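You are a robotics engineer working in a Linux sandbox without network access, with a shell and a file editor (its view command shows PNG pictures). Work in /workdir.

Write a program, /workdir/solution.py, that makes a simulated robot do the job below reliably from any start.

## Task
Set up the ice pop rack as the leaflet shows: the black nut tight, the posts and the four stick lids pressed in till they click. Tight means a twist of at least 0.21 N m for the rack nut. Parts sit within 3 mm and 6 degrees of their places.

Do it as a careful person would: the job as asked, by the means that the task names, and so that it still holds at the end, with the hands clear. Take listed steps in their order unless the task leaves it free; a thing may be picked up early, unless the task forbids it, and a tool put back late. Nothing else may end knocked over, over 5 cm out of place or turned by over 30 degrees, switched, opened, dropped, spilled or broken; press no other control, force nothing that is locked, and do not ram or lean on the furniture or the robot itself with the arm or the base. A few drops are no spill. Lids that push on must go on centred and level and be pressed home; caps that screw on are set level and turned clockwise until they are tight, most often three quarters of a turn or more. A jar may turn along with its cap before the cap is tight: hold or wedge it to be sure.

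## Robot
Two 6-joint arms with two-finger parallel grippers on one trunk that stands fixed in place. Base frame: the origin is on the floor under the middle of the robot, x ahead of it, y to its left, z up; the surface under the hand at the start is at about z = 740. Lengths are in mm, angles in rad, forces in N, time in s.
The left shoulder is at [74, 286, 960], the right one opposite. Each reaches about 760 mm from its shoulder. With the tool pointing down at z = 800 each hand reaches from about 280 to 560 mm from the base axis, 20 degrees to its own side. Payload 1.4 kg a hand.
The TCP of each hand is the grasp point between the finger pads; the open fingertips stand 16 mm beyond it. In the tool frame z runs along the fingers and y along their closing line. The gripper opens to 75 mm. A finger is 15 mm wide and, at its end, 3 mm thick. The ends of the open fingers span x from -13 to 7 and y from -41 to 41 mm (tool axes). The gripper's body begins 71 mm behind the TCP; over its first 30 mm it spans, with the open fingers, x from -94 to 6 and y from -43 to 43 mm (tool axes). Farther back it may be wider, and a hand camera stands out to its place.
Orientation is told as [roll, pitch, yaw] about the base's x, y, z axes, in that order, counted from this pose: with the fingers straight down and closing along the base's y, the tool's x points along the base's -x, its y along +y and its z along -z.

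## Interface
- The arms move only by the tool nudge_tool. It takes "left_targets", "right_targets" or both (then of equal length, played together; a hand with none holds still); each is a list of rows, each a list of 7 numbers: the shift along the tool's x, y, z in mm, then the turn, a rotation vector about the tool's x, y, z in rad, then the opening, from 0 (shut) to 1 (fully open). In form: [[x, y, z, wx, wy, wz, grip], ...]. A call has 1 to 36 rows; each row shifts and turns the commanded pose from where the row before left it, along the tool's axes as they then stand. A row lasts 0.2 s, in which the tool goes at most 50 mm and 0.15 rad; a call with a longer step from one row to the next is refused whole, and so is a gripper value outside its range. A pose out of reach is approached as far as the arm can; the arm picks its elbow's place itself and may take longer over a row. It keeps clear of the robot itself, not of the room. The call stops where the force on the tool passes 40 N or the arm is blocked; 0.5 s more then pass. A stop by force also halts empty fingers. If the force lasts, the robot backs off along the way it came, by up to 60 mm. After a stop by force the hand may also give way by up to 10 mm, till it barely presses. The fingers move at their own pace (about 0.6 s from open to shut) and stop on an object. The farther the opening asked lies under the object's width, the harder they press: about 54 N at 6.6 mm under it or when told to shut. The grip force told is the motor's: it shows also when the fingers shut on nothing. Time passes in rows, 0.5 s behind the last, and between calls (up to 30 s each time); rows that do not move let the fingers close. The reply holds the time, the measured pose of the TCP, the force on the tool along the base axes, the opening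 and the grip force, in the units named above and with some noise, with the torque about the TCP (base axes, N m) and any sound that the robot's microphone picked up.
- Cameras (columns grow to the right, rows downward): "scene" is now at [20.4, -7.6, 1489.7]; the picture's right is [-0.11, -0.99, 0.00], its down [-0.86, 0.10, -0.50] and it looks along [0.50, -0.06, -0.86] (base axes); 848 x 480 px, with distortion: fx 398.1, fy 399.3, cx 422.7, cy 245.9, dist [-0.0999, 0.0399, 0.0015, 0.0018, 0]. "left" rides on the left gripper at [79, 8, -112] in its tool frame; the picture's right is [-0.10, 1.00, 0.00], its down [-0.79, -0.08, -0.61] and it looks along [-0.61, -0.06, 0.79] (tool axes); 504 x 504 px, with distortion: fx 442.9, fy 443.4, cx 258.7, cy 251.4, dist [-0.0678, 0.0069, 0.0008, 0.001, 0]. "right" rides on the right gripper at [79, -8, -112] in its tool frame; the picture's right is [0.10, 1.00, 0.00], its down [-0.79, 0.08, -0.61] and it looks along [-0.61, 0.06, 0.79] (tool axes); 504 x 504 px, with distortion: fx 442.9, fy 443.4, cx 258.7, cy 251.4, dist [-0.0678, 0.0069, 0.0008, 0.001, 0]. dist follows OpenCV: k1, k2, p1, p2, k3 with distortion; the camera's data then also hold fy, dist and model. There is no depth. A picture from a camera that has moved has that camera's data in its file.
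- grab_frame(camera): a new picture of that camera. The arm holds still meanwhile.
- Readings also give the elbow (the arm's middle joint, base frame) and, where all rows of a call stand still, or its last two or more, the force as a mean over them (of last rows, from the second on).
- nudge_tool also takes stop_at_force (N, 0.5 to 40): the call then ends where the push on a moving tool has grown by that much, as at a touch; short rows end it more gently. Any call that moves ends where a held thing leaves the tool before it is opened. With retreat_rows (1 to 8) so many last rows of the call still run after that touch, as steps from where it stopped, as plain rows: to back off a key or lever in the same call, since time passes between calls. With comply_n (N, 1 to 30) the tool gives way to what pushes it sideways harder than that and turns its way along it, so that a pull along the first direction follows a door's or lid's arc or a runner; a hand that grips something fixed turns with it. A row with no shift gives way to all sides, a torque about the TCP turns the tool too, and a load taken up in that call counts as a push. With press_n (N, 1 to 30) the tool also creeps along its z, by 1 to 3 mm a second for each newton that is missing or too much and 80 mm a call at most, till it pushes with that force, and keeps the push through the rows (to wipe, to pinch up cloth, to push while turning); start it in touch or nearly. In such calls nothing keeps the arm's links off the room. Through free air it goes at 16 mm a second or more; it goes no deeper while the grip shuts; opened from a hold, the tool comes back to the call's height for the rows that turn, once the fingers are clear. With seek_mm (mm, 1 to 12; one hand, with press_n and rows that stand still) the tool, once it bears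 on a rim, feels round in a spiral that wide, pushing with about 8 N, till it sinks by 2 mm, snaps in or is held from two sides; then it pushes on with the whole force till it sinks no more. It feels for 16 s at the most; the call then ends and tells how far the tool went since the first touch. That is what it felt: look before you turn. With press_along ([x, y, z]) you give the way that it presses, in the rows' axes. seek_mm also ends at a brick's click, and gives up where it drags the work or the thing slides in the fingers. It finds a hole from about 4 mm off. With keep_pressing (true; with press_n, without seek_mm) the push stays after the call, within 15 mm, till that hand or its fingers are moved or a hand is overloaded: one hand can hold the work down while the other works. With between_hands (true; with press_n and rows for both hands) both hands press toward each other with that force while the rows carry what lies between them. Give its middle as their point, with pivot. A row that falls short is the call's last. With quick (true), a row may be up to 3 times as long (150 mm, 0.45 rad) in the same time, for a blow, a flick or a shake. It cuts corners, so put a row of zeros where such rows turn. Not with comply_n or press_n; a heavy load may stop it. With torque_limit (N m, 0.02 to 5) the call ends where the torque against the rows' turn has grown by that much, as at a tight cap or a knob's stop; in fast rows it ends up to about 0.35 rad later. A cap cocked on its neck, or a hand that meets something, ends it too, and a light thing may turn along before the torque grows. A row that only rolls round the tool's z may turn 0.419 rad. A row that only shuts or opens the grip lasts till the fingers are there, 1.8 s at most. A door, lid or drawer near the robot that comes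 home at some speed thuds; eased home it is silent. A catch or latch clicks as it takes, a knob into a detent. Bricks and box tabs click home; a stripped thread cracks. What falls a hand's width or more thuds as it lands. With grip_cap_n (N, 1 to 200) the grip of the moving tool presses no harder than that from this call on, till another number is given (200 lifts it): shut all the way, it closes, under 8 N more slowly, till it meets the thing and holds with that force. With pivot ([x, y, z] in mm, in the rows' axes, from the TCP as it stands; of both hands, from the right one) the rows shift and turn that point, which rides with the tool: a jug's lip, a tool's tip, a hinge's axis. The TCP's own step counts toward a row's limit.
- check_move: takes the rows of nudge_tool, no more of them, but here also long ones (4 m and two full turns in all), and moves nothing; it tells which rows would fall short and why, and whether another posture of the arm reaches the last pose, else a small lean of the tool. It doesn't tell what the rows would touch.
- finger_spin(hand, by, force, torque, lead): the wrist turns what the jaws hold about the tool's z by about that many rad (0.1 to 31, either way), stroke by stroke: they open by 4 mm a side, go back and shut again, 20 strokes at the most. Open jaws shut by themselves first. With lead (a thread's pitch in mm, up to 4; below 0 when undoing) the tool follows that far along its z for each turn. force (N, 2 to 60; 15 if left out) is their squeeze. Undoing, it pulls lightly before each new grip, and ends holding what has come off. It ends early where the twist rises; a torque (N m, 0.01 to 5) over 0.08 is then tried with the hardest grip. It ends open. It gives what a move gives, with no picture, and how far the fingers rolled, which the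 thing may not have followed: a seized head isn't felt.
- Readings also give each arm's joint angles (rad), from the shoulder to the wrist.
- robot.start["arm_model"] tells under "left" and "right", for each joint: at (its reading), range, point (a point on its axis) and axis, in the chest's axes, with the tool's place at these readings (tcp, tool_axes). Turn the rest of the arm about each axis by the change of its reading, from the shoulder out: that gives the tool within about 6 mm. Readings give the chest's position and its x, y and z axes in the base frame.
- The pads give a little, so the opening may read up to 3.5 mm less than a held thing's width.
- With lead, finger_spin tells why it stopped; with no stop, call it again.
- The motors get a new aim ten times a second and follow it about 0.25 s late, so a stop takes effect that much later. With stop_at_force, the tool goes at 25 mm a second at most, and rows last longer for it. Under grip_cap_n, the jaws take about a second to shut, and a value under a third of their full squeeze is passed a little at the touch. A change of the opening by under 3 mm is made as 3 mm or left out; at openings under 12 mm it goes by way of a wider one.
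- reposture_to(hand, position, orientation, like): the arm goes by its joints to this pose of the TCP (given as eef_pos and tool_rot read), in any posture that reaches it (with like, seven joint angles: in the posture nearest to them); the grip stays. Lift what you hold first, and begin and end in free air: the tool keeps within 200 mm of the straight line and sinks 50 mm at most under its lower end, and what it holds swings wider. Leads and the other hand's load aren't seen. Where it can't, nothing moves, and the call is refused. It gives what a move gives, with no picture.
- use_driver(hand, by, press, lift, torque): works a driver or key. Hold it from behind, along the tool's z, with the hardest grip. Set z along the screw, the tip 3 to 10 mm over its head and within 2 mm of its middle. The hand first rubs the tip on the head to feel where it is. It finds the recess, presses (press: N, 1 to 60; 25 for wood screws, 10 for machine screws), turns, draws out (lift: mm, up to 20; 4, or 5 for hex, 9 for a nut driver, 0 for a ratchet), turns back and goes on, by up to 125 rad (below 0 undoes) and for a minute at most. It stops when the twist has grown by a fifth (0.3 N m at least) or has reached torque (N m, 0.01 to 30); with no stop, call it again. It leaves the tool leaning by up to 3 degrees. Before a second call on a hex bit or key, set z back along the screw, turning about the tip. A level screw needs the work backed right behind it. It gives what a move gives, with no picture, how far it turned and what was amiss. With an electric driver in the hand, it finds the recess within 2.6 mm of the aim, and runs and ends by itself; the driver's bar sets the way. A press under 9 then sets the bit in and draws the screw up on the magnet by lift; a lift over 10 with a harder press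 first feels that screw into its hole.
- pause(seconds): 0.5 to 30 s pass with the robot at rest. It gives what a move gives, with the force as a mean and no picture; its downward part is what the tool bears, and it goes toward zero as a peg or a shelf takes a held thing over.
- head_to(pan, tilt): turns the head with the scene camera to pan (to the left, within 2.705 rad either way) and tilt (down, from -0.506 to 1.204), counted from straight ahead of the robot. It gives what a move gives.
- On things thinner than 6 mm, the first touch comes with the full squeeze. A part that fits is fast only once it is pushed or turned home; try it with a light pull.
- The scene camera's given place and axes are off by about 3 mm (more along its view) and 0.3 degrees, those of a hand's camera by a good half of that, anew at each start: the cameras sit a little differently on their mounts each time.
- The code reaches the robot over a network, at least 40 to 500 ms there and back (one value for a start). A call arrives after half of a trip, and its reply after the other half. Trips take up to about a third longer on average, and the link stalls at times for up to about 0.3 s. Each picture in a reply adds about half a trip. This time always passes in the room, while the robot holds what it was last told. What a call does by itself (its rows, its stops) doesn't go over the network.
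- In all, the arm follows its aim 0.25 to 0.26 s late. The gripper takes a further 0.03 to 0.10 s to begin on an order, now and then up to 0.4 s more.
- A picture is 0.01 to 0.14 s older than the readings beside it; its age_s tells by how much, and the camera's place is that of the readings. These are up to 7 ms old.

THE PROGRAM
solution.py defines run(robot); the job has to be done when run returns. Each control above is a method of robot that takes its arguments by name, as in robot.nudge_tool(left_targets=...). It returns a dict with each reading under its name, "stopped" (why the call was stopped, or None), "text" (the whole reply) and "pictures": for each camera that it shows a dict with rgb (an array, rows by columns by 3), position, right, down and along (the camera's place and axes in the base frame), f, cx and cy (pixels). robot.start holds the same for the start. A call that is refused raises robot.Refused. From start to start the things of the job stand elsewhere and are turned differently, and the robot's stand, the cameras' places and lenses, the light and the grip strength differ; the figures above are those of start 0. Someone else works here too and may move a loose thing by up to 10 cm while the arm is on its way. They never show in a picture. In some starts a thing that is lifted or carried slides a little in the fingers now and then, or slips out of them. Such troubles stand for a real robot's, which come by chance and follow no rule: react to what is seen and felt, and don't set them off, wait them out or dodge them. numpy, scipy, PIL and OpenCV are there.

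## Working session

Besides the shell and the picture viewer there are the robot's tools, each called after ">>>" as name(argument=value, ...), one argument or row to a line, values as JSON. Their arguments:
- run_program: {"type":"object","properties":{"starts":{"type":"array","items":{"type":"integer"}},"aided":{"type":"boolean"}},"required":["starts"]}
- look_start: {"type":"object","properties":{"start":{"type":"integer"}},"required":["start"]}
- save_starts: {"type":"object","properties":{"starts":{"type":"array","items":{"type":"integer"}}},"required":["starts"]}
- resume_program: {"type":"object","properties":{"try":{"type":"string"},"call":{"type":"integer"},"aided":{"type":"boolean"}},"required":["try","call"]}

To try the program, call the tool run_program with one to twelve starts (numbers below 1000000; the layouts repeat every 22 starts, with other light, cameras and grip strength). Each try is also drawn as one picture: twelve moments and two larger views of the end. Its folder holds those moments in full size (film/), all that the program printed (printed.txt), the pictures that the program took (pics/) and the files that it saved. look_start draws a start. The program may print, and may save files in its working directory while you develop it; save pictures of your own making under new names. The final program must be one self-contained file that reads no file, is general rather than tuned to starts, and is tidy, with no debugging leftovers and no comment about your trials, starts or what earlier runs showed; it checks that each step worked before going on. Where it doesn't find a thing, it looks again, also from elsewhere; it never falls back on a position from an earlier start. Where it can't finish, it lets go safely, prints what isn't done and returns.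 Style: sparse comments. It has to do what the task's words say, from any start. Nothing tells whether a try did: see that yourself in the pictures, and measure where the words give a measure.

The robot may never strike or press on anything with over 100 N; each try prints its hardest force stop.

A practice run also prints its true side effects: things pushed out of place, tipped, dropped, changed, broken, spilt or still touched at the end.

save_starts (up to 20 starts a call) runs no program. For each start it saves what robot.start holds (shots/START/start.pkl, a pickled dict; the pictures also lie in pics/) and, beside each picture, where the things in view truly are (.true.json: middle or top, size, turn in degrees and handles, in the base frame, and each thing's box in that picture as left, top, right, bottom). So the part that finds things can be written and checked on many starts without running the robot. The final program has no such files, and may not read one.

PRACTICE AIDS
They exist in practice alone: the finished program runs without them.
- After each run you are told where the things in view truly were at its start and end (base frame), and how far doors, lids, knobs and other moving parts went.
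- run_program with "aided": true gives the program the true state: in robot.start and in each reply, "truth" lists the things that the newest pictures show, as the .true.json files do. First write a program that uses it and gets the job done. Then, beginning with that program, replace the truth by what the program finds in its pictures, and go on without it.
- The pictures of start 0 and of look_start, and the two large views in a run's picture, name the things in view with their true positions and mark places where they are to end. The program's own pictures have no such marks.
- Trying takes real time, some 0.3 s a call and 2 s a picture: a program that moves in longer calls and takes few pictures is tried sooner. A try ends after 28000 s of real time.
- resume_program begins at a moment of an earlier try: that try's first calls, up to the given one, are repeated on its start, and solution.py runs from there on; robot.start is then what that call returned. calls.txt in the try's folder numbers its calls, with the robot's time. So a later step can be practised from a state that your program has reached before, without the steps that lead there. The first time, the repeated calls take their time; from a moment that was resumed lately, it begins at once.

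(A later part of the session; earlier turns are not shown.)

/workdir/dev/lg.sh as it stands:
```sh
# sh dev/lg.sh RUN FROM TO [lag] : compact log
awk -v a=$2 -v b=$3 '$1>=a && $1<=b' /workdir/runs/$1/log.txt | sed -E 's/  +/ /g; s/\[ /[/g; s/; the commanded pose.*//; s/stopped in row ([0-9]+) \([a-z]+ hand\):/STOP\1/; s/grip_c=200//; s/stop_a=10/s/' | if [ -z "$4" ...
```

```bash
cd /workdir; cat src/h_job.py
```

```text
# ---------------------------------------------------------------- the job

BOARDS = ("base", "mold board", "lid board", "plate")
WHOLE_TABLE = np.transpose(lattice(np.arange(200.0, 760, 40), np.arange(-660.0, 640, 40), [TABLE + 10]))
TOUCH, HARDEST = 10, 35
NUT_LEAD, NUT_TWIST, NUT_STEP = 1.25, 0.42, 0.035


def vantages(arm, space, rng):
    """Random free postures in which the camera looks down, and the camera's poses."""
    q = rng.uniform([-0.9, -0.5, 0.6, -0.6, 0.5, -1.9], [1.1, 1.1, 2.5, 1.45, 2.64, 1.9], (5000, 6))
    eyes = arm.frames(q)[:, 6] @ arm.eye()
    keep = (eyes[:, Z, :3] @ [0, -0.15, 1] < -0.65) & (eyes[:, Z, 3] > 900)
    keep[keep] = space.gap(arm.balls(q[keep], hand_balls(OPEN)), 25) > 25
    return q[keep], eyes[keep]


def sight(arm, eyes, points, space):
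    """How well each camera pose shows each point, from 0 to 1."""
    local = apply(inv(eyes), points)
    seen = lookup(clear_pixels(arm, OPEN, 22), project(arm.lens, local))
    e, p = np.nonzero(seen)
    seen[e, p] = space.in_sight(points[p], eyes[e, :3, 3])
    distance = norm(local, axis=-1)
    steepness = (eyes[:, None, Z, 3] - points[:, Z]) / distance
    return seen * np.minimum(330 / distance, 1) * np.clip(2.5 * steepness - 1, 0, 1)


def pecks(kind):
    """Small offsets at which a part feels for an opening."""
    k = np.arange(10)
    radius, turn = 1.2 * np.sqrt(k), rad(0.45 if kind == "plate" else 1.5) * ((k + 1) // 2) * (-1) ** k
    return shift(radius * np.cos(2.4 * k), radius * np.sin(2.4 * k)) @ spin(Z, turn * (not is_round(kind)))


class Job:
    def __init__(self, robot):
        self.world = World(robot)
        self.taboo, self.searches = [], {}

    # ------------------------------------------------------------ moving

    def drive(self, arm, q):
        if not arm.held:
            arm.opening = OPEN
        route = self.world.space().route(arm, q, arm.hand(), self.world.rng)
        if route is None:
            raise Setback(f"the {arm.name} arm finds no free way")
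        if not arm.travel(route):
            raise Setback(f"the {arm.name} arm was stopped: {arm.stopped}")

    def park(self, but=None):
        for arm in self.world.arms:
            if arm is not but and norm(arm.q - PARKED) > 0.3:
                self.drive(arm, PARKED)

    def go(self, arm, q):
        self.park(arm)
        self.drive(arm, q)

    def withdraw(self, arm):
        """Backs the hand out along its fingers, or lifts what it holds."""
        tool = arm.tool()
        goals = (shift(z=np.arange(90.0, 0, -10)) @ tool if arm.held else tool @ shift(z=np.arange(-APPROACH, 0, 10)))
        for goal in goals[slack(arm.rough_joints(goals)) > 0.04][:1]:
            arm.slide(goal, 15)

    # ------------------------------------------------------------ finding

    def scan(self, points, count):
        """Takes the pictures that show the points best."""
        world = self.world
        points = points[np.hypot(points[:, X] - 60, np.abs(points[:, Y]) - 300) < 690]
        free = world.space(least=TABLE + 115)
        scene = world.space() if world.things else Space(robot_heights())
        pools = [vantages(arm, free, world.rng) for arm in world.arms]
        shown = [sight(arm, eyes, points, scene) for arm, (_, eyes) in zip(world.arms, pools)]
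        middle = (np.abs(points[:, X] - 440) < 130) & (np.abs(points[:, Y] + 50) < 230)
        need, chosen, views = np.ones(len(points)), ([], []), []
        for k in range(count):
            gains = [s @ need for s in shown]
            if k < 2 and not world.things:
                gains = [s @ (need * middle) * (k == a) for a, s in enumerate(shown)]
            a = np.argmax([gain.max() for gain in gains])
            chosen[a].append(pools[a][0][gains[a].argmax()])
            need *= 1 - np.minimum(1.2 * shown[a][gains[a].argmax()], 0.85)
        for arm, postures in zip(world.arms, chosen):
            while postures:
                self.go(arm, postures.pop(0))
                views.append(world.look(arm))
                postures.sort(key=lambda q: norm(q - arm.q))
        return views

    def survey(self):
        """Looks all over the table and finds the loose parts afresh."""
        world, views = self.world, []
        for count in (12, 8, 8):
            views += self.scan(WHOLE_TABLE, count)
            world.find("base", views)
            if world.things:
                break
        else:
            raise Setback("the base was not found")
        for kind in BOARDS[1:]:
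            world.find(kind, views)
        world.digest(views, [thing for thing in world.things if thing.kind in BOARDS])
        world.things = [thing for thing in world.things if thing.kind not in TINTS]
        for kind in TINTS:
            world.find(kind, views)
        world.map_scenery(views)

    def search(self, kind, rounds):
        """Looks for missing things of a kind, first near where one was lost and then all over the table."""
        world = self.world
        while world.short_of(kind) and self.searches.get(kind, 0) < rounds:
            done = self.searches[kind] = self.searches.get(kind, 0) + 1
            points, count = WHOLE_TABLE, 10
            if kind in world.lost and done < 3:
                points, count = points[norm((points - world.lost[kind])[:, :2], axis=1) < 140 * done], 2 * done
            world.find(kind, self.scan(points, count))
        if not world.short_of(kind):
            self.searches[kind] = 0

    # ------------------------------------------------------------ handling

    def inspect(self, arm):
        """Looks at the part in the hand and at what lies around."""
        if not arm.holding():
            raise Setback(f"the {arm.held.kind} has slipped")
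        self.world.look(arm)

    def pick(self, plan):
        world, arm, thing, planned = self.world, plan.arm, plan.thing, plan.tool()
        self.taboo.append((arm, planned))
        self.go(arm, arm.joints(planned @ shift(z=-APPROACH)))
        world.confirm(world.look(arm), thing)
        distance, angle = apart(planned, plan.tool())
        if thing not in world.things:
            raise Setback(f"the {thing.kind} is not where it was")
        if distance > 8 or angle > rad(10):
            self.taboo.pop()
            raise Setback(f"the {thing.kind} lies otherwise than expected")
        tool, space, width = plan.tool(), world.space([thing]), plan.width + 12 * (plan.skew > 0)
        gaps = [space.gap(arm.balls(arm.rough_joints(tool), hand_balls(width + play)), 0) for play in (7, 18)]
        if gaps[0] < -2:
            raise Setback(f"something stands too close to the {thing.kind}")
        opening = max(width + (14 if gaps[1] > min(gaps[0] - 1, 2) else 7), 12)
        arm.grip(opening)
        arm.reach(tool @ shift(z=-APPROACH), 10, 3.5)
        arm.reach(tool @ shift(z=-20), 10, 1.8)
        if arm.slide(tool, 5, stop_at_force=TOUCH) and apart(arm.tool(), tool)[0] > 3:
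            arm.settle()
            arm.slide(tool, 2, stop_at_force=TOUCH)
        if apart(arm.tool(), tool)[0] > 4:
            raise Setback(f"the fingers do not get round the {thing.kind}")
        arm.grip(0)
        if arm.shut() or not -5 < arm.width - plan.width < 3:
            arm.grip(opening)
            world.lose(thing)
            raise Setback(f"the fingers missed the {thing.kind}")
        self.taboo.pop()
        lift = HOVER if plan.berths[0].holds(thing) else plan.lift()
        world.attach(arm, thing, plan.grasp)
        arm.slide(shift(z=lift) @ arm.tool(), 12)
        self.inspect(arm)

    def put(self, plan):
        """Takes the held part to its next berth; True if that has seated it."""
        arm, thing = plan.arm, plan.thing
        berth, final = plan.berth_for()
        self.taboo.append((arm, berth.pose @ inv(thing.pose)))
        if not berth.holds(thing):
            if plan.berths[0].holds(thing):
                self.withdraw(arm)
            self.go(arm, arm.joints(shift(z=berth.hover) @ berth.pose @ inv(thing.pose)))
        arm.heard = ""
        self.lower(arm, berth)
        if final and thing.kind in CLICKING:
            self.press(arm)
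        self.taboo.pop()
        arm.relax()
        arm.grip(max(plan.width + 8, 12))
        sunk = SEATS[thing.kind].drop * (berth.host is self.world.rack) * (thing.kind != "nut")
        self.world.detach(arm, shift(z=-sunk) @ berth.pose, berth.host)
        self.withdraw(arm)
        return final or berth.host is self.world.rack and arm.clicked()

    def lower(self, arm, berth):
        """Feeds the held part into a berth, opening by opening."""
        thing = arm.held
        on_stud = thing.kind == "nut" and berth.host is not None

        def over(height):
            return shift(z=height) @ berth.pose @ peck @ inv(thing.pose)

        def height():
            return thing.middle()[Z] - apply(berth.pose, thing.shape.middle)[Z]

        for gate in berth.gates:
            peck, last = np.eye(4), gate == berth.gates[-1]
            if height() > gate + HOVER + 15:
                arm.slide(over(gate + HOVER), 5, stop_at_force=TOUCH)
            for _ in range(3 * (height() > gate + 5)):
                self.inspect(arm)
                hover = over(max(height(), gate + HOVER))
                distance, angle = apart(arm.tool(), hover)
                if distance < 6 and angle < rad(3):
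                    break
                arm.reach(hover, 12, 2)
            level = gate + 3
            for k, peck in enumerate(pecks(thing.kind)[:None if berth.host else 1]):
                if k in (1, 5):
                    self.inspect(arm)
                arm.near(over(level), 8, 1.2)
                arm.slide(over(max(gate - 7, -2)), 4, stop_at_force=TOUCH)
                if last and gate > 5 and 1 < height() < gate - 2.5:
                    arm.slide(over(-1), 5, stop_at_force=TOUCH)
                if not arm.holding():
                    raise Setback(f"the {thing.kind} has slipped")
                through, level = height() < (berth.stall if last else gate - 2.5), max(gate, height()) + 3
                if arm.clicked() or through and not on_stud:
                    break
                arm.relax()
                if through and max(height(), 0) / 2 + arm.wiggle() < 8:
                    break
            else:
                raise Setback(f"the {thing.kind} does not go in")
            if berth.host:
                self.world.loosen(berth.host, BUMPED)

    def press(self, arm):
        """Pushes straight down, harder and harder, until it clicks."""
        start = arm.tool()
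        for _ in range(12):
            if arm.clicked() or arm.force[Z] > HARDEST - 3 or apart(start, arm.tool())[0] > 14:
                break
            more = np.r_[0.5 * arm.force[:2], -min(7, HARDEST - arm.force[Z])]
            aim = solve(arm.side, arm.command) + arm.yielding(arm.q, more)
            if not arm.play(paced(straight(arm.command, chain(arm.side, aim)[6]), 6)):
                break
        arm.relax()
        if not arm.clicked():
            raise Setback(f"the {arm.held.kind} does not click")

    def set_down(self, arm):
        """Lays whatever the hand holds on a free place of the table, and the plate on its rest if it can."""
        thing, space = arm.held, self.world.space()
        turns, pitches = lattice(np.arange(12) * np.pi / 6, rad(np.arange(-80, 41, 10)))
        tools = spin(Z, turns) @ spin(Y, pitches) @ DOWN
        middles, balls = apply(tools @ thing.pose, thing.shape.middle), carry(tools, arm.hand())
        rises = 2 - (balls[..., Z] - balls[..., 3]).min(-1)
        tools = shift(-middles[:, X], -middles[:, Y], rises) @ tools
        spots = free_spots(self.world, space, min(thing.shape.radius + 10, 65))
        spots = spots[np.argsort(norm(spots - thing.middle(), axis=1) + 150 * self.world.brink(spots))[:40]]
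        tools = (shift(*spots.T)[:, None] @ tools).reshape(-1, 4, 4)
        tools = tools[space.gap(carry(tools @ thing.pose, thing.shape.balls), 12) > 0]
        if thing.kind == "plate":
            rest = self.world.all("plate rest")[0]
            tools = np.r_[rest.pose @ shift(z=REST + 1) @ symmetries("plate") @ inv(thing.pose), tools]
        middles = apply(tools @ thing.pose, thing.shape.middle)
        costs = rate(arm, space, tools, arm.width, 40, reserve=0) + middles[:, Z] / 5 + self.world.brink(middles)
        costs[:2] -= 10 * (thing.kind == "plate")
        if np.isfinite(costs.min(initial=np.inf)):
            self.go(arm, arm.joints(shift(z=40) @ tools[costs.argmin()]))
        way_down = np.clip(space.gap(arm.balls(arm.q, arm.hand()), 0), 0, 200)
        arm.slide(shift(z=-way_down) @ arm.tool(), 5, stop_at_force=TOUCH)
        self.let_go(arm)

    def let_go(self, arm):
        self.world.lose(arm.held)
        arm.grip(arm.width + 14)

    def recover(self):
        """Brings the hands back into free air, empty."""
        for arm in self.world.arms:
            if arm.held and arm.shut():
                self.let_go(arm)
            if arm.held:
                self.withdraw(arm)
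                self.set_down(arm)
            if self.world.space().gap(arm.balls(arm.q, hand_balls(OPEN)), 3) < 25:
                self.withdraw(arm)

    def hop(self, plan):
        self.pick(plan)
        try:
            return self.put(plan)
        except Setback:
            if not plan.arm.holding():
                raise
            self.withdraw(plan.arm)
            self.inspect(plan.arm)
            return self.put(plan)

    # ------------------------------------------------------------ the nut

    def longest_stroke(self, nut):
        """The arm that can turn the nut farthest in one go, and its tool's poses over the nut."""
        space, turns, strokes = self.world.space([nut]), -np.arange(0, 4 * np.pi, NUT_STEP), []
        for arm in self.world.arms:
            for pitch in rad([0, -15, -25, -35, -45, -55]):
                poses = pinch(turns, 15, pitch, 7)
                free = rate(arm, space, self.world.rack.pose @ shift(z=96) @ poses, 29, 0, 17) < 0.9
                edges = np.flatnonzero(np.diff(np.r_[0, free, 0]))
                strokes += [(min(NUT_STEP * (b - a), 3) + 1.5 * pitch, arm, poses[a:b]) for a, b in edges.reshape(-1, 2)]
        if not strokes:
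            raise Setback("the nut is out of reach")
        return max(strokes, key=lambda stroke: stroke[0])[1:]

    def screw(self, nut):
        """Turns the nut down the stud stroke by stroke in a light grip, and makes it tight."""
        world, (arm, poses), seat = self.world, self.longest_stroke(nut), SEATS["nut"].z

        def tools(lower=0.0):
            return world.rack.pose @ shift(z=height - lower) @ poses

        def go_back():
            """Lets go and returns to the start of the stroke; tells how far it had come."""
            k = apart(arm.tool(), tools())[1].argmin()
            arm.grip(46)
            arm.follow(tools()[max(k - 2, 0)::-4])
            arm.reach(tools()[0], 12, 2)
            return k * NUT_STEP

        height, tight = nut.pose[Z, 3] - world.rack.pose[Z, 3], False
        self.go(arm, arm.joints(tools()[0] @ shift(z=-APPROACH)))
        world.confirm(world.look(arm), nut)
        if nut not in world.things or not seat_berth(world.rack, "nut", 0).holds(nut):
            raise Setback("the nut is not on the stud")
        arm.grip(46)
        arm.reach(tools()[0], 12, 2)
        for _ in range(int(60 / (NUT_STEP * len(poses))) + 6):
            arm.grip(0, 8)
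            if not 24 < arm.width < 33:
                arm.grip(46)
                raise Setback("the fingers missed the nut")
            free = arm.follow(tools(1.5)[3::4], torque_limit=0.15)
            height = max(height - NUT_LEAD * go_back() / (2 * np.pi), seat)
            if height == seat or not free:
                tight = self.tighten(arm, tools(1.5))
                if tight:
                    break
                go_back()
        arm.grip(46)
        self.withdraw(arm)
        world.reset(nut, world.rack.pose @ shift(z=height), ROUGHLY, world.rack)
        if not tight:
            raise Setback("the nut does not get tight")
        return arm

    def tighten(self, arm, tools):
        """Turns the nut in short steps in a firm grip, and reads the twist after each; True once it is tight."""
        arm.grip(0)
        twists = [0.0]
        for k in range(3, len(tools), 3):
            if not arm.follow(tools[[k - 1, k]]):
                break
            twists.append(arm.torque[Z])
            if min(twists[-2:]) > NUT_TWIST or len(twists) > 6 and np.mean(twists[-4:]) < 0.09:
                break
        return min(twists[-2:]) > NUT_TWIST

    # ------------------------------------------------------------ the leaflet's steps

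    def plan(self, thing, x, aside=False):
        rack, kind = self.world.rack, thing.kind
        spare = [seat_berth(rack, kind, at, 2 if at == x else 3) for at in self.world.open_seats(kind) if kind in CLICKING]
        spare = [berth for berth in spare if not self.world.in_the_way(thing.shape, berth.pose, thing)]
        return Plan(self.world, thing, self.taboo).solve(seat_berth(rack, kind, x), spare, aside)

    def put_aside(self, things):
        """Moves the first of the parts that can be moved to a free place; True if there was one."""
        for thing in things:
            plan = self.plan(thing, SEATS[thing.kind].xs[0], True)
            if np.isfinite(plan.cost):
                self.hop(plan)
                return True
        return False

    def cramped(self):
        """The parts that can be fetched well now, but not once the rack is full."""
        near = [thing for thing in self.world.things if thing.kind in TINTS and thing.kind != "post"
                and norm(thing.middle() - self.world.rack.middle()) < 330]
        return [thing for thing in near if Plan(self.world, thing, [], True).picks.min()
                > max(6, Plan(self.world, thing, []).picks.min() + 3)]

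    def make_room(self):
        world = self.world
        for _ in range(6):
            if not self.put_aside(world.in_the_way(SHAPES["base"], world.rack.pose, None) or self.cramped()):
                break

    def choose(self, kind):
        """The next part and seat: a part that is in a seat already, else the best part for the worst seat."""
        things, seats = self.world.all(kind), self.world.open_seats(kind)
        for x in seats:
            for thing in things:
                if seat_berth(self.world.rack, kind, x).holds(thing):
                    return thing, x
        if len(things) == len(seats) == 1:
            return things[0], seats[0]
        best = {x: min((self.plan(thing, x).cost, k) for k, thing in enumerate(things)) for x in seats}
        x = max(seats, key=best.get)
        return things[best[x][1]], x

    def fetch(self, thing, x):
        """Takes a part to its seat, by as many hops as it needs."""
        world, goal = self.world, seat_berth(self.world.rack, thing.kind, x)
        for _ in range(8):
            if thing not in world.things:
                break
            blockers = world.in_the_way(thing.shape, goal.pose, thing)
            if thing.kind == "plate":
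                blockers += world.in_the_way(thing.shape, thing.pose, thing)
            if self.put_aside(blockers):
                continue
            plan = self.plan(thing, x)
            if np.isfinite(plan.cost):
                if self.hop(plan):
                    return plan.arm
            elif not self.put_aside(world.neighbours(thing)):
                break
        raise Setback(f"the {thing.kind} cannot be brought to its place")

    def install(self, kind):
        world = self.world
        for other in (*BOARDS[1:], *TINTS):
            self.search(other, 5 if other == kind else 2)
        if not world.all(kind):
            raise Setback(f"a {kind} was not found")
        thing, x = self.choose(kind)
        if kind in CLICKING:
            self.fetch(thing, x)
            x = min(world.open_seats(kind), key=lambda at: apart(world.seat(kind, at), thing.pose)[0])
        elif kind == "nut":
            if not seat_berth(world.rack, kind, x).holds(thing):
                self.fetch(thing, x)
            self.check(self.screw(thing), thing, x)
        elif not world.sits(thing, x):
            self.check(self.fetch(thing, x), thing, x)
        world.join(thing, x)

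    def check(self, arm, thing, x):
        """Makes sure by sight that a part sits in its seat."""
        world = self.world
        if not (thing in world.look(arm).used and world.sits(thing, x)) and thing in world.things:
            self.scan(apply(thing.pose, thing.shape.balls[:, :3]), 2)
        if thing not in world.things or not world.sits(thing, x):
            raise Setback(f"the {thing.kind} does not sit right")

    def persist(self, step, *args):
        """Tries a step again after each setback, and now and then looks at everything afresh."""
        for attempt in range(1, 13):
            try:
                self.recover()
                if attempt % 4 == 0 and step == self.install:
                    self.survey()
                return step(*args)
            except Setback as setback:
                reason = setback
        raise reason

    def work(self):
        self.persist(self.survey)
        self.persist(self.make_room)
        for kind, seat in SEATS.items():
            for _ in seat.xs:
                self.persist(self.install, kind)


def run(robot):
    job = Job(robot)
    try:
        job.work()
    except Setback as reason:
        undone = [kind for kind in SEATS for _ in job.world.open_seats(kind)]
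        print(f"Not done: {', '.join(undone)} ({reason}).")
    try:
        job.persist(job.park)
    except Setback as reason:
        print(f"The arms are not parked ({reason}).")
```

```bash
cd /workdir; cat src/f_world.py
```

```text
# ---------------------------------------------------------------- the world

FIT_FLOOR = np.r_[0.3, 0.3, 0.3, rad([0.25, 0.25, 0.15])]
ON_TABLE = np.r_[60, 60, 0.3, rad([0.1, 0.1, 15])]
STANDING = np.r_[12, 12, 4, rad([0.3, 0.3, 15])]
LYING = np.r_[12, 12, 4, rad([7, 7, 12])]
ROUGHLY = np.r_[4, 4, 3, rad([2, 2, 2])]
SHIFTED = np.r_[1, 1, 1, rad([1.2, 1.2, 1.2])]
GRIPPED = np.r_[2, 1, 2, rad([2, 3, 2])]
SLID = np.r_[4, 1.5, 4, rad([2.5, 3.5, 2.5])]
CREPT = np.r_[0.8, 0.4, 0.8, rad([0.6, 1.2, 0.6])]
BUMPED = np.r_[0.7, 0.7, 0, rad([0, 0, 0.3])]
SLIPPED = np.r_[6, 6, 6, rad([7, 7, 7])]
FALLEN = np.r_[5, 5, 9, rad([7, 7, 2])]
SHOVED = np.r_[45, 45, 0.3, rad([0.1, 0.1, 10])]
GOOD, FAIR, FAINT = 0.62, 0.5, 0.35


class Thing:
    """A thing with its pose: in the base frame, or in the tool's frame while an arm holds it."""

    def __init__(self, kind, pose, slot):
        self.kind, self.shape, self.tint = kind, SHAPES[kind], TINTS.get(kind, "solid")
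        self.pose, self.slot, self.holder = pose, slot, None

    def place(self):
        return self.holder.tool() @ self.pose if self.holder else self.pose

    def middle(self):
        return apply(self.place(), self.shape.middle)

    def scatter(self, spread):
        """The covariance of a nudge with this spread; a held thing turns about the pads."""
        lever = np.eye(6)
        if self.holder:
            lever[:3, 3:] = np.cross(np.eye(3), apply(self.pose, self.shape.middle) - PAD).T
        return (lever * np.square(spread)) @ lever.T

    def grounded(self):
        """The pose, raised if it would sink into the table."""
        return shift(z=max(TABLE - apply(self.pose, self.shape.corners)[:, Z].min(), 0)) @ self.pose


class World:
    """The arms' errors and the things' poses, estimated together by one Kalman filter."""

    def __init__(self, robot):
        self.robot, self.rng = robot, np.random.default_rng(0)
        self.arms = [Arm(robot, name) for name in ("left", "right")]
        self.covariance = np.diag(np.tile(ERROR_SPREAD, 2) ** 2)
        self.things, self.seated, self.lost = [], [], {}
        self.scenery = blind_heights()

    def all(self, kind):
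        return [thing for thing in self.things if thing.kind == kind]

    @property
    def rack(self):
        return self.all("base")[0]

    def seat(self, kind, x):
        return self.rack.pose @ shift(x, 0, SEATS[kind].z)

    def open_seats(self, kind):
        return [x for x in SEATS[kind].xs if (kind, x) not in self.seated]

    def short_of(self, kind):
        return len(self.all(kind)) < (len(self.open_seats(kind)) if kind in SEATS else 1)

    def holders(self, kind):
        """Where a part can stand off the rack: the host, the pose on it, and how deep it sits."""
        if kind == "plate":
            return [(rest, shift(z=REST), 5) for rest in self.all("plate rest")]
        if kind == "post":
            return [(board, shift(*at, 9.4), 10) for board in self.all("mold board") for at in HOLDERS]
        return [(board, shift(*at, 64.8) @ spin(Z, turn), 51) for board in self.all("lid board")
                for at in TUBES for turn in headings(kind, np.eye(4), 12) if "lid" in kind]

    def standing(self, kind):
        """The hosts and poses of a part that stands in a holder or, when its turn has come, loose in a seat."""
        places = [(host, host.pose @ local) for host, local, _ in self.holders(kind)]
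        if kind == next(filter(self.open_seats, SEATS)):
            places += [(self.rack, self.seat(kind, x) @ shift(z=SEATS[kind].drop / 2)) for x in self.open_seats(kind)]
        return places

    def sits(self, thing, x):
        miss = offset(thing.shape, self.seat(thing.kind, x), thing.pose)
        return norm(miss[:3]) < 3 and lean(thing.pose) < rad(5)

    def join(self, thing, x):
        """Makes a seated part a piece of the rack."""
        self.seated.append((thing.kind, x))
        self.forget(thing)
        self.rack.shape = rack_shape(self.seated)

    def add(self, kind, pose, spread, parent=None):
        taken = {thing.slot[0] for thing in self.things}
        first = min(set(range(2 * len(ERROR_MEAN), len(self.covariance) + 1, 6)) - taken)
        thing = Thing(kind, pose, first + np.arange(6))
        self.covariance = np.pad(self.covariance, (0, max(first + 6 - len(self.covariance), 0)))
        self.things.append(thing)
        self.reset(thing, pose, spread, parent)
        return thing

    def forget(self, thing):
        self.things.remove(thing)
        if thing.holder:
            thing.holder.held = None

    def lose(self, thing):
        self.lost[thing.kind] = thing.middle()
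        self.forget(thing)

    def attach(self, arm, thing, grasp):
        """Puts a part into the hand; the jaws have centred it and turned it into line."""
        thing.holder, arm.held, arm.grasp, arm.held_width = arm, thing, grasp, arm.width
        arm.taken = arm.squared(inv(arm.tool()) @ thing.grounded())
        self.reset(thing, arm.taken, GRIPPED)

    def detach(self, arm, pose, host):
        thing = arm.held
        thing.holder, arm.held, thing.shape = None, None, SHAPES[thing.kind]
        self.reset(thing, pose, ROUGHLY if host is self.rack else SLIPPED * 0.7, host)

    def reset(self, thing, pose, spread, parent=None):
        """Starts the estimate of a thing afresh, tied to a parent if it has one."""
        thing.pose = pose
        link = np.eye(len(self.covariance))
        link[thing.slot] = 0
        if parent:
            link[thing.slot, parent.slot] = 1
            link[np.ix_(thing.slot[:3], parent.slot[3:])] = np.cross(np.eye(3), thing.middle() - parent.middle()).T
        self.covariance = link @ self.covariance @ link.T
        self.loosen(thing, spread)

    def loosen(self, thing, spread):
        self.covariance[np.ix_(thing.slot, thing.slot)] += thing.scatter(spread)

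    def attend(self, view):
        """Moves the local part of the arm's error to the posture of a view."""
        arm = view.arm
        kept, slot = arm.nearness(view.q), arm.slot[LOCAL]
        arm.error[LOCAL] *= kept
        arm.anchor = view.q
        self.covariance[slot] *= kept
        self.covariance[:, slot] *= kept
        self.covariance[slot, slot] += (1 - kept**2) * ERROR_SPREAD[LOCAL] ** 2
        view.refresh()

    def link(self, view, thing):
        """How the filter's state nudges a thing against the camera."""
        rows, arm = np.zeros((6, len(self.covariance))), view.arm
        camera = arm.sensitivity(view.q, thing.middle())
        if thing.holder:
            rows[:, arm.slot[LENS]] = -camera[:, LENS]
            rows[:, thing.slot] = np.kron(np.eye(2), arm.tool()[:3, :3])
        else:
            rows[:, arm.slot], rows[:, thing.slot] = -camera, np.eye(6)
        return rows

    def in_front(self, view, shape, pose, but=None):
        """The things that may hide some of a shape from the camera."""
        sight = apply(pose, shape.middle) - view.eye
        near = []
        for other in self.things:
            to_other = other.middle() - view.eye
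            apart_by = np.arccos(np.clip(unit(sight) @ unit(to_other), -1, 1))
            if other is not but and apart_by < 1.1 * (shape.radius / norm(sight) + other.shape.radius / norm(to_other)):
                near.append((other.shape, other.place()))
        return near

    def fit(self, view, thing, spread=0.0, pose=None):
        """Fits a thing near its pose, or near another, within the filter's doubt and a further spread."""
        pose, rows = thing.place() if pose is None else pose, self.link(view, thing)
        own = rows[:, thing.slot]
        doubt = rows @ self.covariance @ rows.T + own @ thing.scatter(spread) @ own.T + np.diag(FIT_FLOOR**2)
        return view.locate(thing.shape, thing.tint, pose, doubt, self.in_front(view, thing.shape, pose, thing), self.rng)

    def update(self, view, thing, fit):
        """Takes a fit into the filter; False if it is too far from what was expected."""
        seen = view.into @ fit.pose
        information = np.linalg.solve(np.eye(6) + fit.information * FIT_FLOOR**2, fit.information)
        total = np.zeros(len(self.covariance))
        for attempt in range(4):
            rows, miss = self.link(view, thing), offset(thing.shape, thing.place(), view.camera @ seen)
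            weight = np.linalg.solve(np.eye(6) + information @ rows @ self.covariance @ rows.T, information)
            if attempt == 0 and miss @ weight @ miss > 40:
                return False
            gain = self.covariance @ rows.T @ weight
            step = gain @ (miss + rows @ total) - total
            total += step
            for arm in self.arms:
                arm.error += step[arm.slot]
            for other in self.things:
                other.pose = nudged(other.shape, other.pose, step[other.slot])
            view.refresh()
            if norm((rows @ step) / FIT_FLOOR) < 8:
                break
        self.covariance -= gain @ rows @ self.covariance
        self.covariance = (self.covariance + self.covariance.T) / 2
        view.used[thing] = fit.score
        return True

    def digest(self, views, things):
        """Uses every clear sighting of the things in the views."""
        for view in views:
            self.attend(view)
            for thing in things:
                if thing not in view.used:
                    fit = self.fit(view, thing)
                    if fit.score > FAIR and fit.share > 0.3:
                        self.update(view, thing, fit)

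    def find_flat(self, kind, views):
        """Finds the base, the plate or a board by its footprint."""
        maps = []
        for view in views:
            self.attend(view)
            maps.append(view.ground())
        if kind == "base":
            leads = [(match, pose, view) for view, ground in zip(views, maps) for match, pose in footprints(kind, ground)]
        else:
            known = relief([thing for thing in self.things if thing.tint == "solid"])[::2, ::2] > TABLE
            ground = np.sum(maps, 0) / (np.abs(maps).sum(0) + np.float32(0.1)) * ~known
            leads = [(match, pose, view) for match, pose in footprints(kind, ground) for view in self.facing(views, kind, pose)]
        best = (0.0, None, None, None)
        for _, pose, view in sorted(leads, key=lambda lead: -lead[0])[:5]:
            for turn in (0, np.pi)[:1 + (kind == "mold board")]:
                thing = self.add(kind, pose @ spin(Z, turn), ON_TABLE * [0.15, 0.15, 1, 1, 1, 0.2])
                self.attend(view)
                fit = self.fit(view, thing)
                self.forget(thing)
                if fit.score > (GOOD if kind == "base" else FAIR) and fit.share > 0.45 and fit.score + 0.3 * fit.share > best[0]:
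                    best = (fit.score + 0.3 * fit.share, thing.pose, view, view.into @ fit.pose, fit)
        if not best[0]:
            return None
        _, pose, view, seen, fit = best
        thing = self.add(kind, pose, ON_TABLE)
        self.attend(view)
        self.update(view, thing, fit._replace(pose=view.camera @ seen))
        self.digest(views, [thing])
        return thing

    def facing(self, views, kind, pose, count=2):
        shares = [view.outline(SHAPES[kind], pose, [], 80)[1] for view in views]
        return [views[k] for k in np.argsort(shares)[::-1][:count]]

    def covered(self, view, kind):
        """Where known things show in the colour of a kind."""
        mask = np.zeros_like(view.clear)
        for thing in self.things:
            if thing.kind == kind:
                mask |= view.silhouette(thing.shape, thing.place())
        for x in set(SEATS[kind].xs) - set(self.open_seats(kind)):
            mask |= view.silhouette(SHAPES[kind], self.seat(kind, x))
        return grow(mask, 3)

    def find_parts(self, kind, views, tumbled, floor):
        """Finds parts of a kind as patches of their colour that nothing known accounts for."""
        tint, tried = TINTS[kind], set()
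        while True:
            blobs, known = [], {}
            for view in views:
                self.attend(view)
                known[view] = self.covered(view, kind)
                blobs += [blob for blob in view.blobs(kind, view.tints[tint] & ~known[view])
                          if self.on_table(blob.point) and (view, *blob.centre) not in tried]
            for view, centre, _, _ in sorted(blobs, key=lambda blob: -blob.merit):
                tried.add((view, *centre))
                self.attend(view)
                guesses = view.guesses(kind, centre, view.tints[tint], view.clear & ~known[view], tumbled, floor)
                guesses += [pose for _, pose in self.standing(kind) if lookup(view.silhouette(SHAPES[kind], pose), centre)]
                if self.identify(kind, view, guesses, views):
                    break
            else:
                return

    def identify(self, kind, view, guesses, views):
        """Adds a part by the guess that fits the view well and the other views best; False if there is none."""
        def refined(view, pose, spread):
            others = self.in_front(view, shape, pose)
            return view.refine(shape, TINTS.get(kind, "solid"), pose, pose, np.diag(spread**2), others, 7)

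        shape, space, best = SHAPES[kind], Space(relief(self.things)), (0.0, None)
        for guess in guesses:
            fit = refined(view, guess, settled(kind, guess)[1])
            if fit.score > FAIR and fit.share > 0.42 and self.framed(view, kind, fit.pose):
                rest = self.facing([other for other in views if other is not view], kind, fit.pose)
                fits = [fit] + [refined(other, fit.pose, ROUGHLY) for other in rest]
                score, rank = np.average([(f.score, f.rank) for f in fits], 0, [f.share**2 for f in fits])
                balls = carry(fit.pose, shape.balls)
                afloat = max(space.gap(balls, 2), TABLE - balls[:, Z].min(), 2) - 2
                bonus = 0.03 * (guess[Z, Z] > 0.9) - 0.012 * afloat
                if score + bonus > GOOD and rank + bonus > best[0]:
                    best = (rank + bonus, fit.pose)
        if best[0]:
            self.digest([view, *views], [self.add(kind, *settled(kind, best[1]))])
        return best[0] > 0

    def framed(self, view, kind, pose):
        """Whether a colourless part shows amid the table and known things, unlike a pattern on the scenery."""
        if not self.on_table(apply(pose, SHAPES[kind].middle)):
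            return False
        own = view.silhouette(SHAPES[kind], pose)
        around, known = grow(own, 14) & ~grow(own, 4) & view.clear, ~view.tints["grey"]
        for thing in self.things:
            known |= view.silhouette(thing.shape, thing.place())
        return (around & ~grow(known, 2)).sum() <= {"post": 0.2, "nut": 0.5}.get(kind, 1) * around.sum()

    def look(self, arm):
        """Takes a picture and brings everything in it up to date."""
        view = View(arm, arm.picture())
        self.attend(view)
        doubtful = []
        for thing in sorted(self.things, key=lambda thing: -thing.shape.radius):
            if thing.holder is arm:
                self.track(view, thing)
            elif thing.kind != "plate rest" and not thing.holder:
                fit = self.fit(view, thing)
                if fit.share > 0.15 and not (fit.score > FAIR and self.update(view, thing, fit)):
                    doubtful.append((thing, fit))
        for thing, fit in doubtful:
            if fit.share > 0.3 and not self.regain(view, thing, fit) and self.missing(view, thing, fit):
                self.lose(thing)
        return view

    def track(self, view, thing):
        """Follows a held part, which may have slid or turned in the jaws."""
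        def merit(other):
            return other.rank * min(other.share / max(fit.share, 0.25) + 0.2, 1)

        arm = thing.holder
        thing.shape = held_shape(thing.kind, round(arm.width * 5) / 5)
        self.loosen(thing, CREPT)
        fit, taken = self.fit(view, thing), self.fit(view, thing, GRIPPED, arm.tool() @ arm.taken)
        starts = arm.tool() @ about(PAD, spin(Y, np.linspace(-0.4, 0.4, 5))) @ arm.squared(thing.pose)
        wide = max((self.fit(view, thing, SLID, pose) for pose in starts), key=merit)
        wide = max(wide, self.fit(view, thing, GRIPPED, wide.pose), key=merit)
        other, margin = max((taken, 0.015), (wide, 0.06), key=lambda item: merit(item[0]) - item[1])
        if merit(other) - margin > merit(fit) and other.score > FAIR and other.share > 0.25:
            self.reset(thing, inv(arm.tool()) @ other.pose, GRIPPED)
            fit = other
        if fit.share > 0.15 and fit.score > FAIR:
            self.update(view, thing, fit)
        elif fit.share > 0.3 and self.missing(view, thing, fit):
            raise Setback(f"the {thing.kind} has turned in the hand")

    def confirm(self, view, thing):
        """Finds a part afresh if a close view does not bear it out; it stays if nothing fits better."""
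        kind, known = thing.kind, thing in self.things
        if kind == "post" and known:
            if lean(thing.pose) < 0.5:
                return
            reverse = thing.pose @ about(thing.shape.middle, spin(X, np.pi))
            if self.fit(view, thing, SHIFTED, reverse).rank > self.fit(view, thing, SHIFTED).rank + 0.03:
                thing.pose = reverse
        if kind in TINTS and view.used.get(thing, 0) < GOOD:
            likely = known and self.fit(view, thing).score > (FAIR if kind == "post" else FAINT)
            if known:
                self.lose(thing)
            count = len(self.things)
            self.find(kind, [view])
            if len(self.things) == count and likely:
                self.things.append(thing)
                self.reset(thing, thing.pose, ROUGHLY)

    def regain(self, view, thing, old):
        """Looks for a thing somewhat away from where it was."""
        for spread in (SLIPPED,) if thing.kind in TINTS else (SLIPPED, SHOVED):
            if lean(thing.pose) < 0.02:
                spread = np.minimum(spread, ON_TABLE)
            fit = self.fit(view, thing, spread)
            if fit.score > max(GOOD, old.score - 0.03) and fit.share > 0.3:
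                self.loosen(thing, spread)
                return self.update(view, thing, fit)
        return False

    def missing(self, view, thing, fit):
        """Whether the picture shows that a thing is not where it was."""
        if thing.kind == "post" and fit.share > 0.6 and fit.score < 0.2:
            return True
        pose = thing.place()
        points = apply(pose, thing.shape.balls[:, :3])
        for other, at in self.in_front(view, thing.shape, pose, thing):
            points = points[~other.hides(apply(inv(at), points), apply(inv(at), view.eye))]
        uv = view.pixels(points)
        uv = uv[lookup(grow(view.silhouette(thing.shape, pose), -2) & view.clear, uv)]
        return len(uv) > 8 and lookup(view.tints[thing.tint], uv).mean() < 0.45 and thing.kind != "base"

    def find_standing_posts(self, views):
        """Finds the posts that stand in holders or sockets; from straight above they look like the rims."""
        for host, pose in self.standing("post"):
            if self.short_of("post") and all(apart(pose, post.pose)[0] > 20 for post in self.all("post")):
                post, scores, lengths = self.add("post", pose, SHIFTED * 0.6, host), [0.0], [15.0]
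                for view in self.facing(views, "post", pose, 4):
                    self.attend(view)
                    fit = self.fit(view, post)
                    scores.append(fit.score)
                    lengths.append(norm(np.ptp(view.pixels(apply(pose, post.shape.middles)), axis=0)) * (fit.share > 0.5))
                if np.average(scores, weights=np.square(lengths)) < FAINT:
                    self.forget(post)

    def find_lying_posts(self, views):
        """Finds posts by the streaks of light along them."""
        body, leads = np.transpose(lattice(np.arange(-32, 33), np.arange(-9, 10), [0])), []
        for view in views if self.short_of("post") else []:
            self.attend(view)
            grain = view.grain_map(grow(view.tints["grey"], 1) & ~self.covered(view, "post"), TABLE + 13)[0]
            leads += [(match, shift(z=TABLE + 13) @ pose, view) for match, pose in traces(grain, body, np.eye(3)[:1].repeat(len(body), 0), 1)
                      if match > 0.52 and self.on_table(pose[:3, 3])]
        for _, pose, view in sorted(leads, key=lambda lead: -lead[0])[:8]:
            self.attend(view)
            if self.short_of("post") and not lookup(self.covered(view, "post"), view.pixels(pose[:3, 3])):
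                self.identify("post", view, view.lying(pose), views)

    def find_fallen_plate(self, views):
        """Finds the plate by its edges, at whatever height it has come to rest."""
        shape, leads = SHAPES["plate"], []
        edges = shape.outline(np.array([0, 0, 1e4]), 2e-4)
        for height in TABLE + np.array([7, 19, 40, 65, 95]):
            maps = []
            for view in views:
                self.attend(view)
                maps.append(view.grain_map(view.clear, height))
            grain, seen = (np.sum(a, 0) for a in zip(*maps))
            leads += [(match, shift(z=height - 5) @ pose) for match, pose in
                      traces(grain / (seen[..., None] + 0.3), edges.points, edges.tangents, 2)[:3] if self.on_table(pose[:3, 3])]
        for _, pose in sorted(leads, key=lambda lead: -lead[0])[:6]:
            view = self.facing(views, "plate", pose)[0]
            self.attend(view)
            others = self.in_front(view, shape, pose)
            guesses = [view.locate(shape, "solid", pose, np.diag(FALLEN**2), others, self.rng).pose for _ in range(4)]
            if self.identify("plate", view, guesses, views):
                return

    def find(self, kind, views):
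        if kind == "post":
            self.find_standing_posts(views)
            self.find_lying_posts(views)
        elif kind in TINTS:
            for tumbled, floor in ((False, 3), (True, 5), (True, 95)):
                if self.short_of(kind):
                    self.find_parts(kind, views, tumbled, TABLE + floor)
        elif self.short_of(kind) and kind == "plate" and self.all("plate rest"):
            self.find_fallen_plate(views)
        elif self.short_of(kind):
            thing = self.find_flat(kind, views)
            if thing and kind == "plate":
                self.add("plate rest", thing.pose @ shift(z=-REST), np.zeros(6), thing)

    def map_scenery(self, views):
        """Takes what stands behind the rack, and was never seen as bare table, as a steep wall."""
        bare = grow(relief(self.things)[::2, ::2] > TABLE, 3)
        for view in views:
            self.attend(view)
            bare |= view.ground() < 0
        unknown = grow(grow(~bare, -6), 6) & (CELLS[::2, ::2, X] > self.rack.middle()[X] + 120)
        rows = np.arange(len(unknown))[:, None]
        behind_foot = (rows - np.maximum.accumulate(rows * ~unknown)) * 2 * CELL
        heights = np.minimum(TABLE + 30 * unknown + 4 * behind_foot, 1020)
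        self.scenery = np.maximum(robot_heights(), np.float32(np.kron(heights, np.ones((2, 2)))))

    def space(self, without=(), rack=None, least=0.0):
        """The obstacles, if need be with another shape for the rack or a least height all over the table."""
        heights = np.maximum(self.scenery.clip(least), relief([thing for thing in self.things if thing not in without]))
        return Space(stamp(heights, rack, self.rack.pose) if rack else heights)

    def in_the_way(self, shape, pose, but, margin=4.0):
        """The loose parts that touch a shape, or lie over it."""
        raised = inv(shift(z=np.arange(0.0, 90, 6)) @ pose)
        return [thing for thing in self.things if thing.kind in SEATS and thing is not but and not thing.holder
                and norm(thing.middle() - apply(pose, shape.middle)) < shape.radius + thing.shape.radius + 90
                and shape.clearance(carry(raised @ thing.pose, thing.shape.balls)).min() < margin]

    def neighbours(self, thing):
        """The loose parts near a part, nearest first."""
        distances = {other: norm(other.middle() - thing.middle()) for other in self.things if other.kind in TINTS}
        return [other for other in sorted(distances, key=distances.get) if 0 < distances[other] < 130]

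    def brink(self, points):
        """The cost of being so near the table's edge that a falling part might tumble over it."""
        away = points - self.rack.middle()
        return np.maximum(np.maximum(-away[..., X] - 40, np.abs(away[..., Y]) - 520), 0) / 60

    def on_table(self, point):
        rack = self.rack.middle()
        return -215 < point[X] - rack[X] < 330 and abs(point[Y] - rack[Y]) < 700


def relief(things):
    """The height map of the table with those of the things that no hand holds."""
    heights = np.full(GRID, TABLE, np.float32)
    for thing in things:
        if not thing.holder:
            heights = stamp(heights, thing.shape, thing.pose)
    return heights


def settled(kind, pose):
    """A pose and its spread; what nearly stands on end does so exactly."""
    if kind == "plate":
        return pose, SLIPPED / 2
    if abs(pose[Z, Z]) < np.cos(rad(14)):
        return pose, LYING
    upright = align(pose[:3, Z], [0, 0, np.sign(pose[Z, Z])])
    return about(apply(pose, SHAPES[kind].middle), upright) @ pose, STANDING
```

```bash
cd /workdir; W=200 sh dev/lg.sh 019_start33 385 432
```

```text
385 761.4 - r 3 at [518.1 -507.4 809.4] F [-3.4 0.6 0.9] Tz -0.02 w 4.8 held [517.8 -473.9 785.7] 
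386 762.3 - r 1 at [520.8 -507.3 810.5] F [-0.2 0.6 -0.2] Tz -0.02 w 4.8 held [520.7 -474. 786.5] 
387 762.3 look 0.2s flat lid 0.87 d0.6;
388 764.4 - r 4 at [519.6 -507.7 796.9] F [-0.7 0.7 0.2] Tz -0.04 w 4.8 held [519.7 -474.4 772.9] 
389 765.3 - r 1 at [519.3 -507.2 794.5] F [-2.9 0.7 -0.6] Tz 0.01 w 4.8 held [519.4 -473.7 770.7] 
390 766.2 - r 1 at [520.3 -507.4 794.9] F [-0.4 -0.2 0.6] Tz 0.00 w 4.8 held [520.3 -474.1 770.9] 
391 767.9 - r 5 at [519.1 -507.8 787.1] F [-0.4 0.1 0.1] Tz 0.00 w 4.8 held [519.2 -474.5 763.1] s 
392 768.9 - r 1 at [517.6 -507.6 786.1] F [1.8 -1.4 0.4] Tz 0.00 w 4.8 held [517.6 -474.2 762.1] 
393 770.0 - r 1 at [519.3 -507.9 787.7] F [-1.2 0.7 0.2] Tz -0.02 w 14.8 held [519.3 -474.6 763.6]  
394 771.9 - r 6 at [521. -507.6 847.1] F [1.9 -1.1 -0.6] Tz 0.00 w 14.8 
394 771.9 J.pick round lid[520. -473.7 763.2] l110 right w14 pitch60 skew0 cost2.6
395 778.7 - r 28 at [524.3 -389.4 798.7] F [3.4 1.2 -1. ] Tz 0.00 w 74.6 
396 778.7 look 0.1s flat lid 0.84 d0.8; round lid 0.85 d6.7;
397 780.5 - r 1 at [525.3 -388. 799.3] F [1.1 -0.6 0.3] Tz 0.00 w 27.9  
398 781.8 - r 3 at [518. -393.1 800.2] F [0.7 0.9 0.4] Tz 0.01 w 27.9 
399 783.7 - r 6 at [521. -423.8 775.2] F [-1. -1.4 -0.2] Tz -0.03 w 27.9 
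400 784.7 - r 1 at [518.2 -424. 772.3] F [1.4 0.2 -1.2] Tz 0.02 w 27.9 
401 786.6 - r 6 at [518.3 -439.1 761. ] F [0.8 0.9 0.3] Tz 0.02 w 27.9 s 
402 787.7 - r 1 at [518.3 -438.9 760.9] F [0. -0.4 0. ] Tz -0.03 w 12.3  
403 789.2 - r 4 at [519.4 -438.9 784. ] F [1. -0.2 -0.6] Tz -0.02 w 12.3 held [518.8 -477.4 786.4] 
404 789.2 look 0.6s round lid 0.87 d1.9;
404 789.2 J.put round lid[519.3 -477.7 784.7] l109 right w14 pitch60 skew0 cost2.6
405 794.3 - r 37 at [474.7 -241.4 872.4] F [1. 1.1 0. ] Tz -0.03 w 0.0 held [510.3 -251.2 860.7] heard: thud STOP18 the held thing left the tool
405 794.3 !! SETBACK the right arm was stopped: STOP18 the held thing left the tool
405 794.3 J.let_go right
405 794.3 W.lose round lid[510.2 -251.1 860.8] l84
406 795.5 - r 1 at [473.9 -241.4 871.7] F [0. 0. -1.] Tz 0.00 w 14.0  
406 795.5 J.install round lid
406 795.5 J.scan (39, 3) 2
407 798.9 - r 13 at [194.5 -484.5 979.6] F [-0.2 -0.6 0.1] Tz 0.00 w 75.0 
408 804.5 - l 24 at [418.6 -210.9 910.7] F [-3.2 2.5 0.4] Tz -0.01 w 74.9 
409 804.5 look 0.2s flat lid 0.92 d1.2;
410 810.6 - l 24 at [199.7 472.6 975.8] F [0. 0.9 -0.2] Tz 0.00 w 74.9 
411 813.6 - r 11 at [396.5 -217.4 934.7] F [-1. -1.2 -0.2] Tz 0.00 w 75.0 
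412 813.6 look 0.2s base 0.75 d1.2;
412 813.6 identified round lid[471.5 -331.8 764.3] l111 [-87. 34.3 -35.5]
412 813.6 J.pick round lid[471.5 -331.8 764.3] l111 right w14 pitch70 skew0 cost7.8
413 818.6 - r 14 at [401. -301.8 805.8] F [-0.2 1. 0.2] Tz 0.02 w 75.0 
414 818.6 look 0.2s lid board 0.83 d0.8; flat lid 0.87 d0.6; round lid 0.79 d1.4;
415 820.6 - r 1 at [399.8 -302.1 805.6] F [0.3 -0.7 0.2] Tz 0.02 w 28.1  
416 821.9 - r 3 at [403.4 -301.7 807.3] F [-1.5 -0.6 0. ] Tz -0.01 w 28.1 
417 823.8 - r 6 at [425.2 -313.3 777.2] F [-0.6 -0.1 1.3] Tz -0.04 w 28.1 
418 824.8 - r 1 at [426.2 -312.9 776.5] F [-0.7 1. 0.1] Tz -0.03 w 28.1 
419 826.7 - r 6 at [436.6 -317.3 760.5] F [-0.1 0.6 0.2] Tz 0.02 w 28.1 s 
420 827.8 - r 1 at [438. -317.2 760.7] F [-0.5 -0.7 0.9] Tz 0.07 w 12.3  
421 829.4 - r 4 at [438.3 -316.2 784.5] F [0.3 0. -1.4] Tz 0.02 w 12.3 held [472.9 -330.2 788. ] 
422 829.4 tracked [-1.4 0.1 2.3] [-0.5 2.2 -0.6]
422 829.4 look 0.5s round lid 0.92 d3.6;
422 829.4 J.put round lid[476.2 -330.8 786.1] l108 right w14 pitch70 skew0 cost7.8
423 836.5 - r 31 at [254.2 -255.9 936.3] F [-0.1 -0.6 0.9] Tz 0.01 w 0.0 held [264.9 -259.4 897.5] heard: thud STOP28 the held thing left the tool
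423 836.5 !! SETBACK the right arm was stopped: STOP28 the held thing left the tool
423 836.5 J.let_go right
423 836.5 W.lose round lid[264.9 -259.4 897.7] l17
424 837.6 - r 1 at [254.3 -256. 936.4] F [0.3 -0.6 0.8] Tz -0.01 w 14.0  heard: thud, thud 
424 837.6 J.install round lid
424 837.6 J.scan (34, 3) 2
425 843.9 - r 27 at [228.1 -256.4 964.9] F [0.4 0.1 0.7] Tz 0.00 w 75.0 
426 843.9 look 0.3s base 0.66 d1.3; lid board 0.77 d1.3;
427 847.8 - r 13 at [194.8 -298.6 965.9] F [-1.1 0.6 -0.5] Tz 0.01 w 75.0 
428 847.8 look 0.6s lid board 0.77 d1.4; BAD base 0.47/0.50
428 847.8 J.scan (104, 3) 4
429 851.4 - r 9 at [194.9 -482.2 979.7] F [-0.5 1.4 -1.4] Tz 0.01 w 75.0 
430 857.4 - l 26 at [332.1 37. 1142.5] F [-0.3 0.9 -1.9] Tz -0.03 w 74.9 
431 857.4 look 0.2s base 0.79 d1.9; lid board 0.80 d2.3; flat lid 0.73 d2.5; flat lid 0.79 d2.5;
432 859.9 - l 6 at [327.6 -5.3 1100.7] F [-0.7 0.9 -1.1] Tz 0.04 w 74.9 
```

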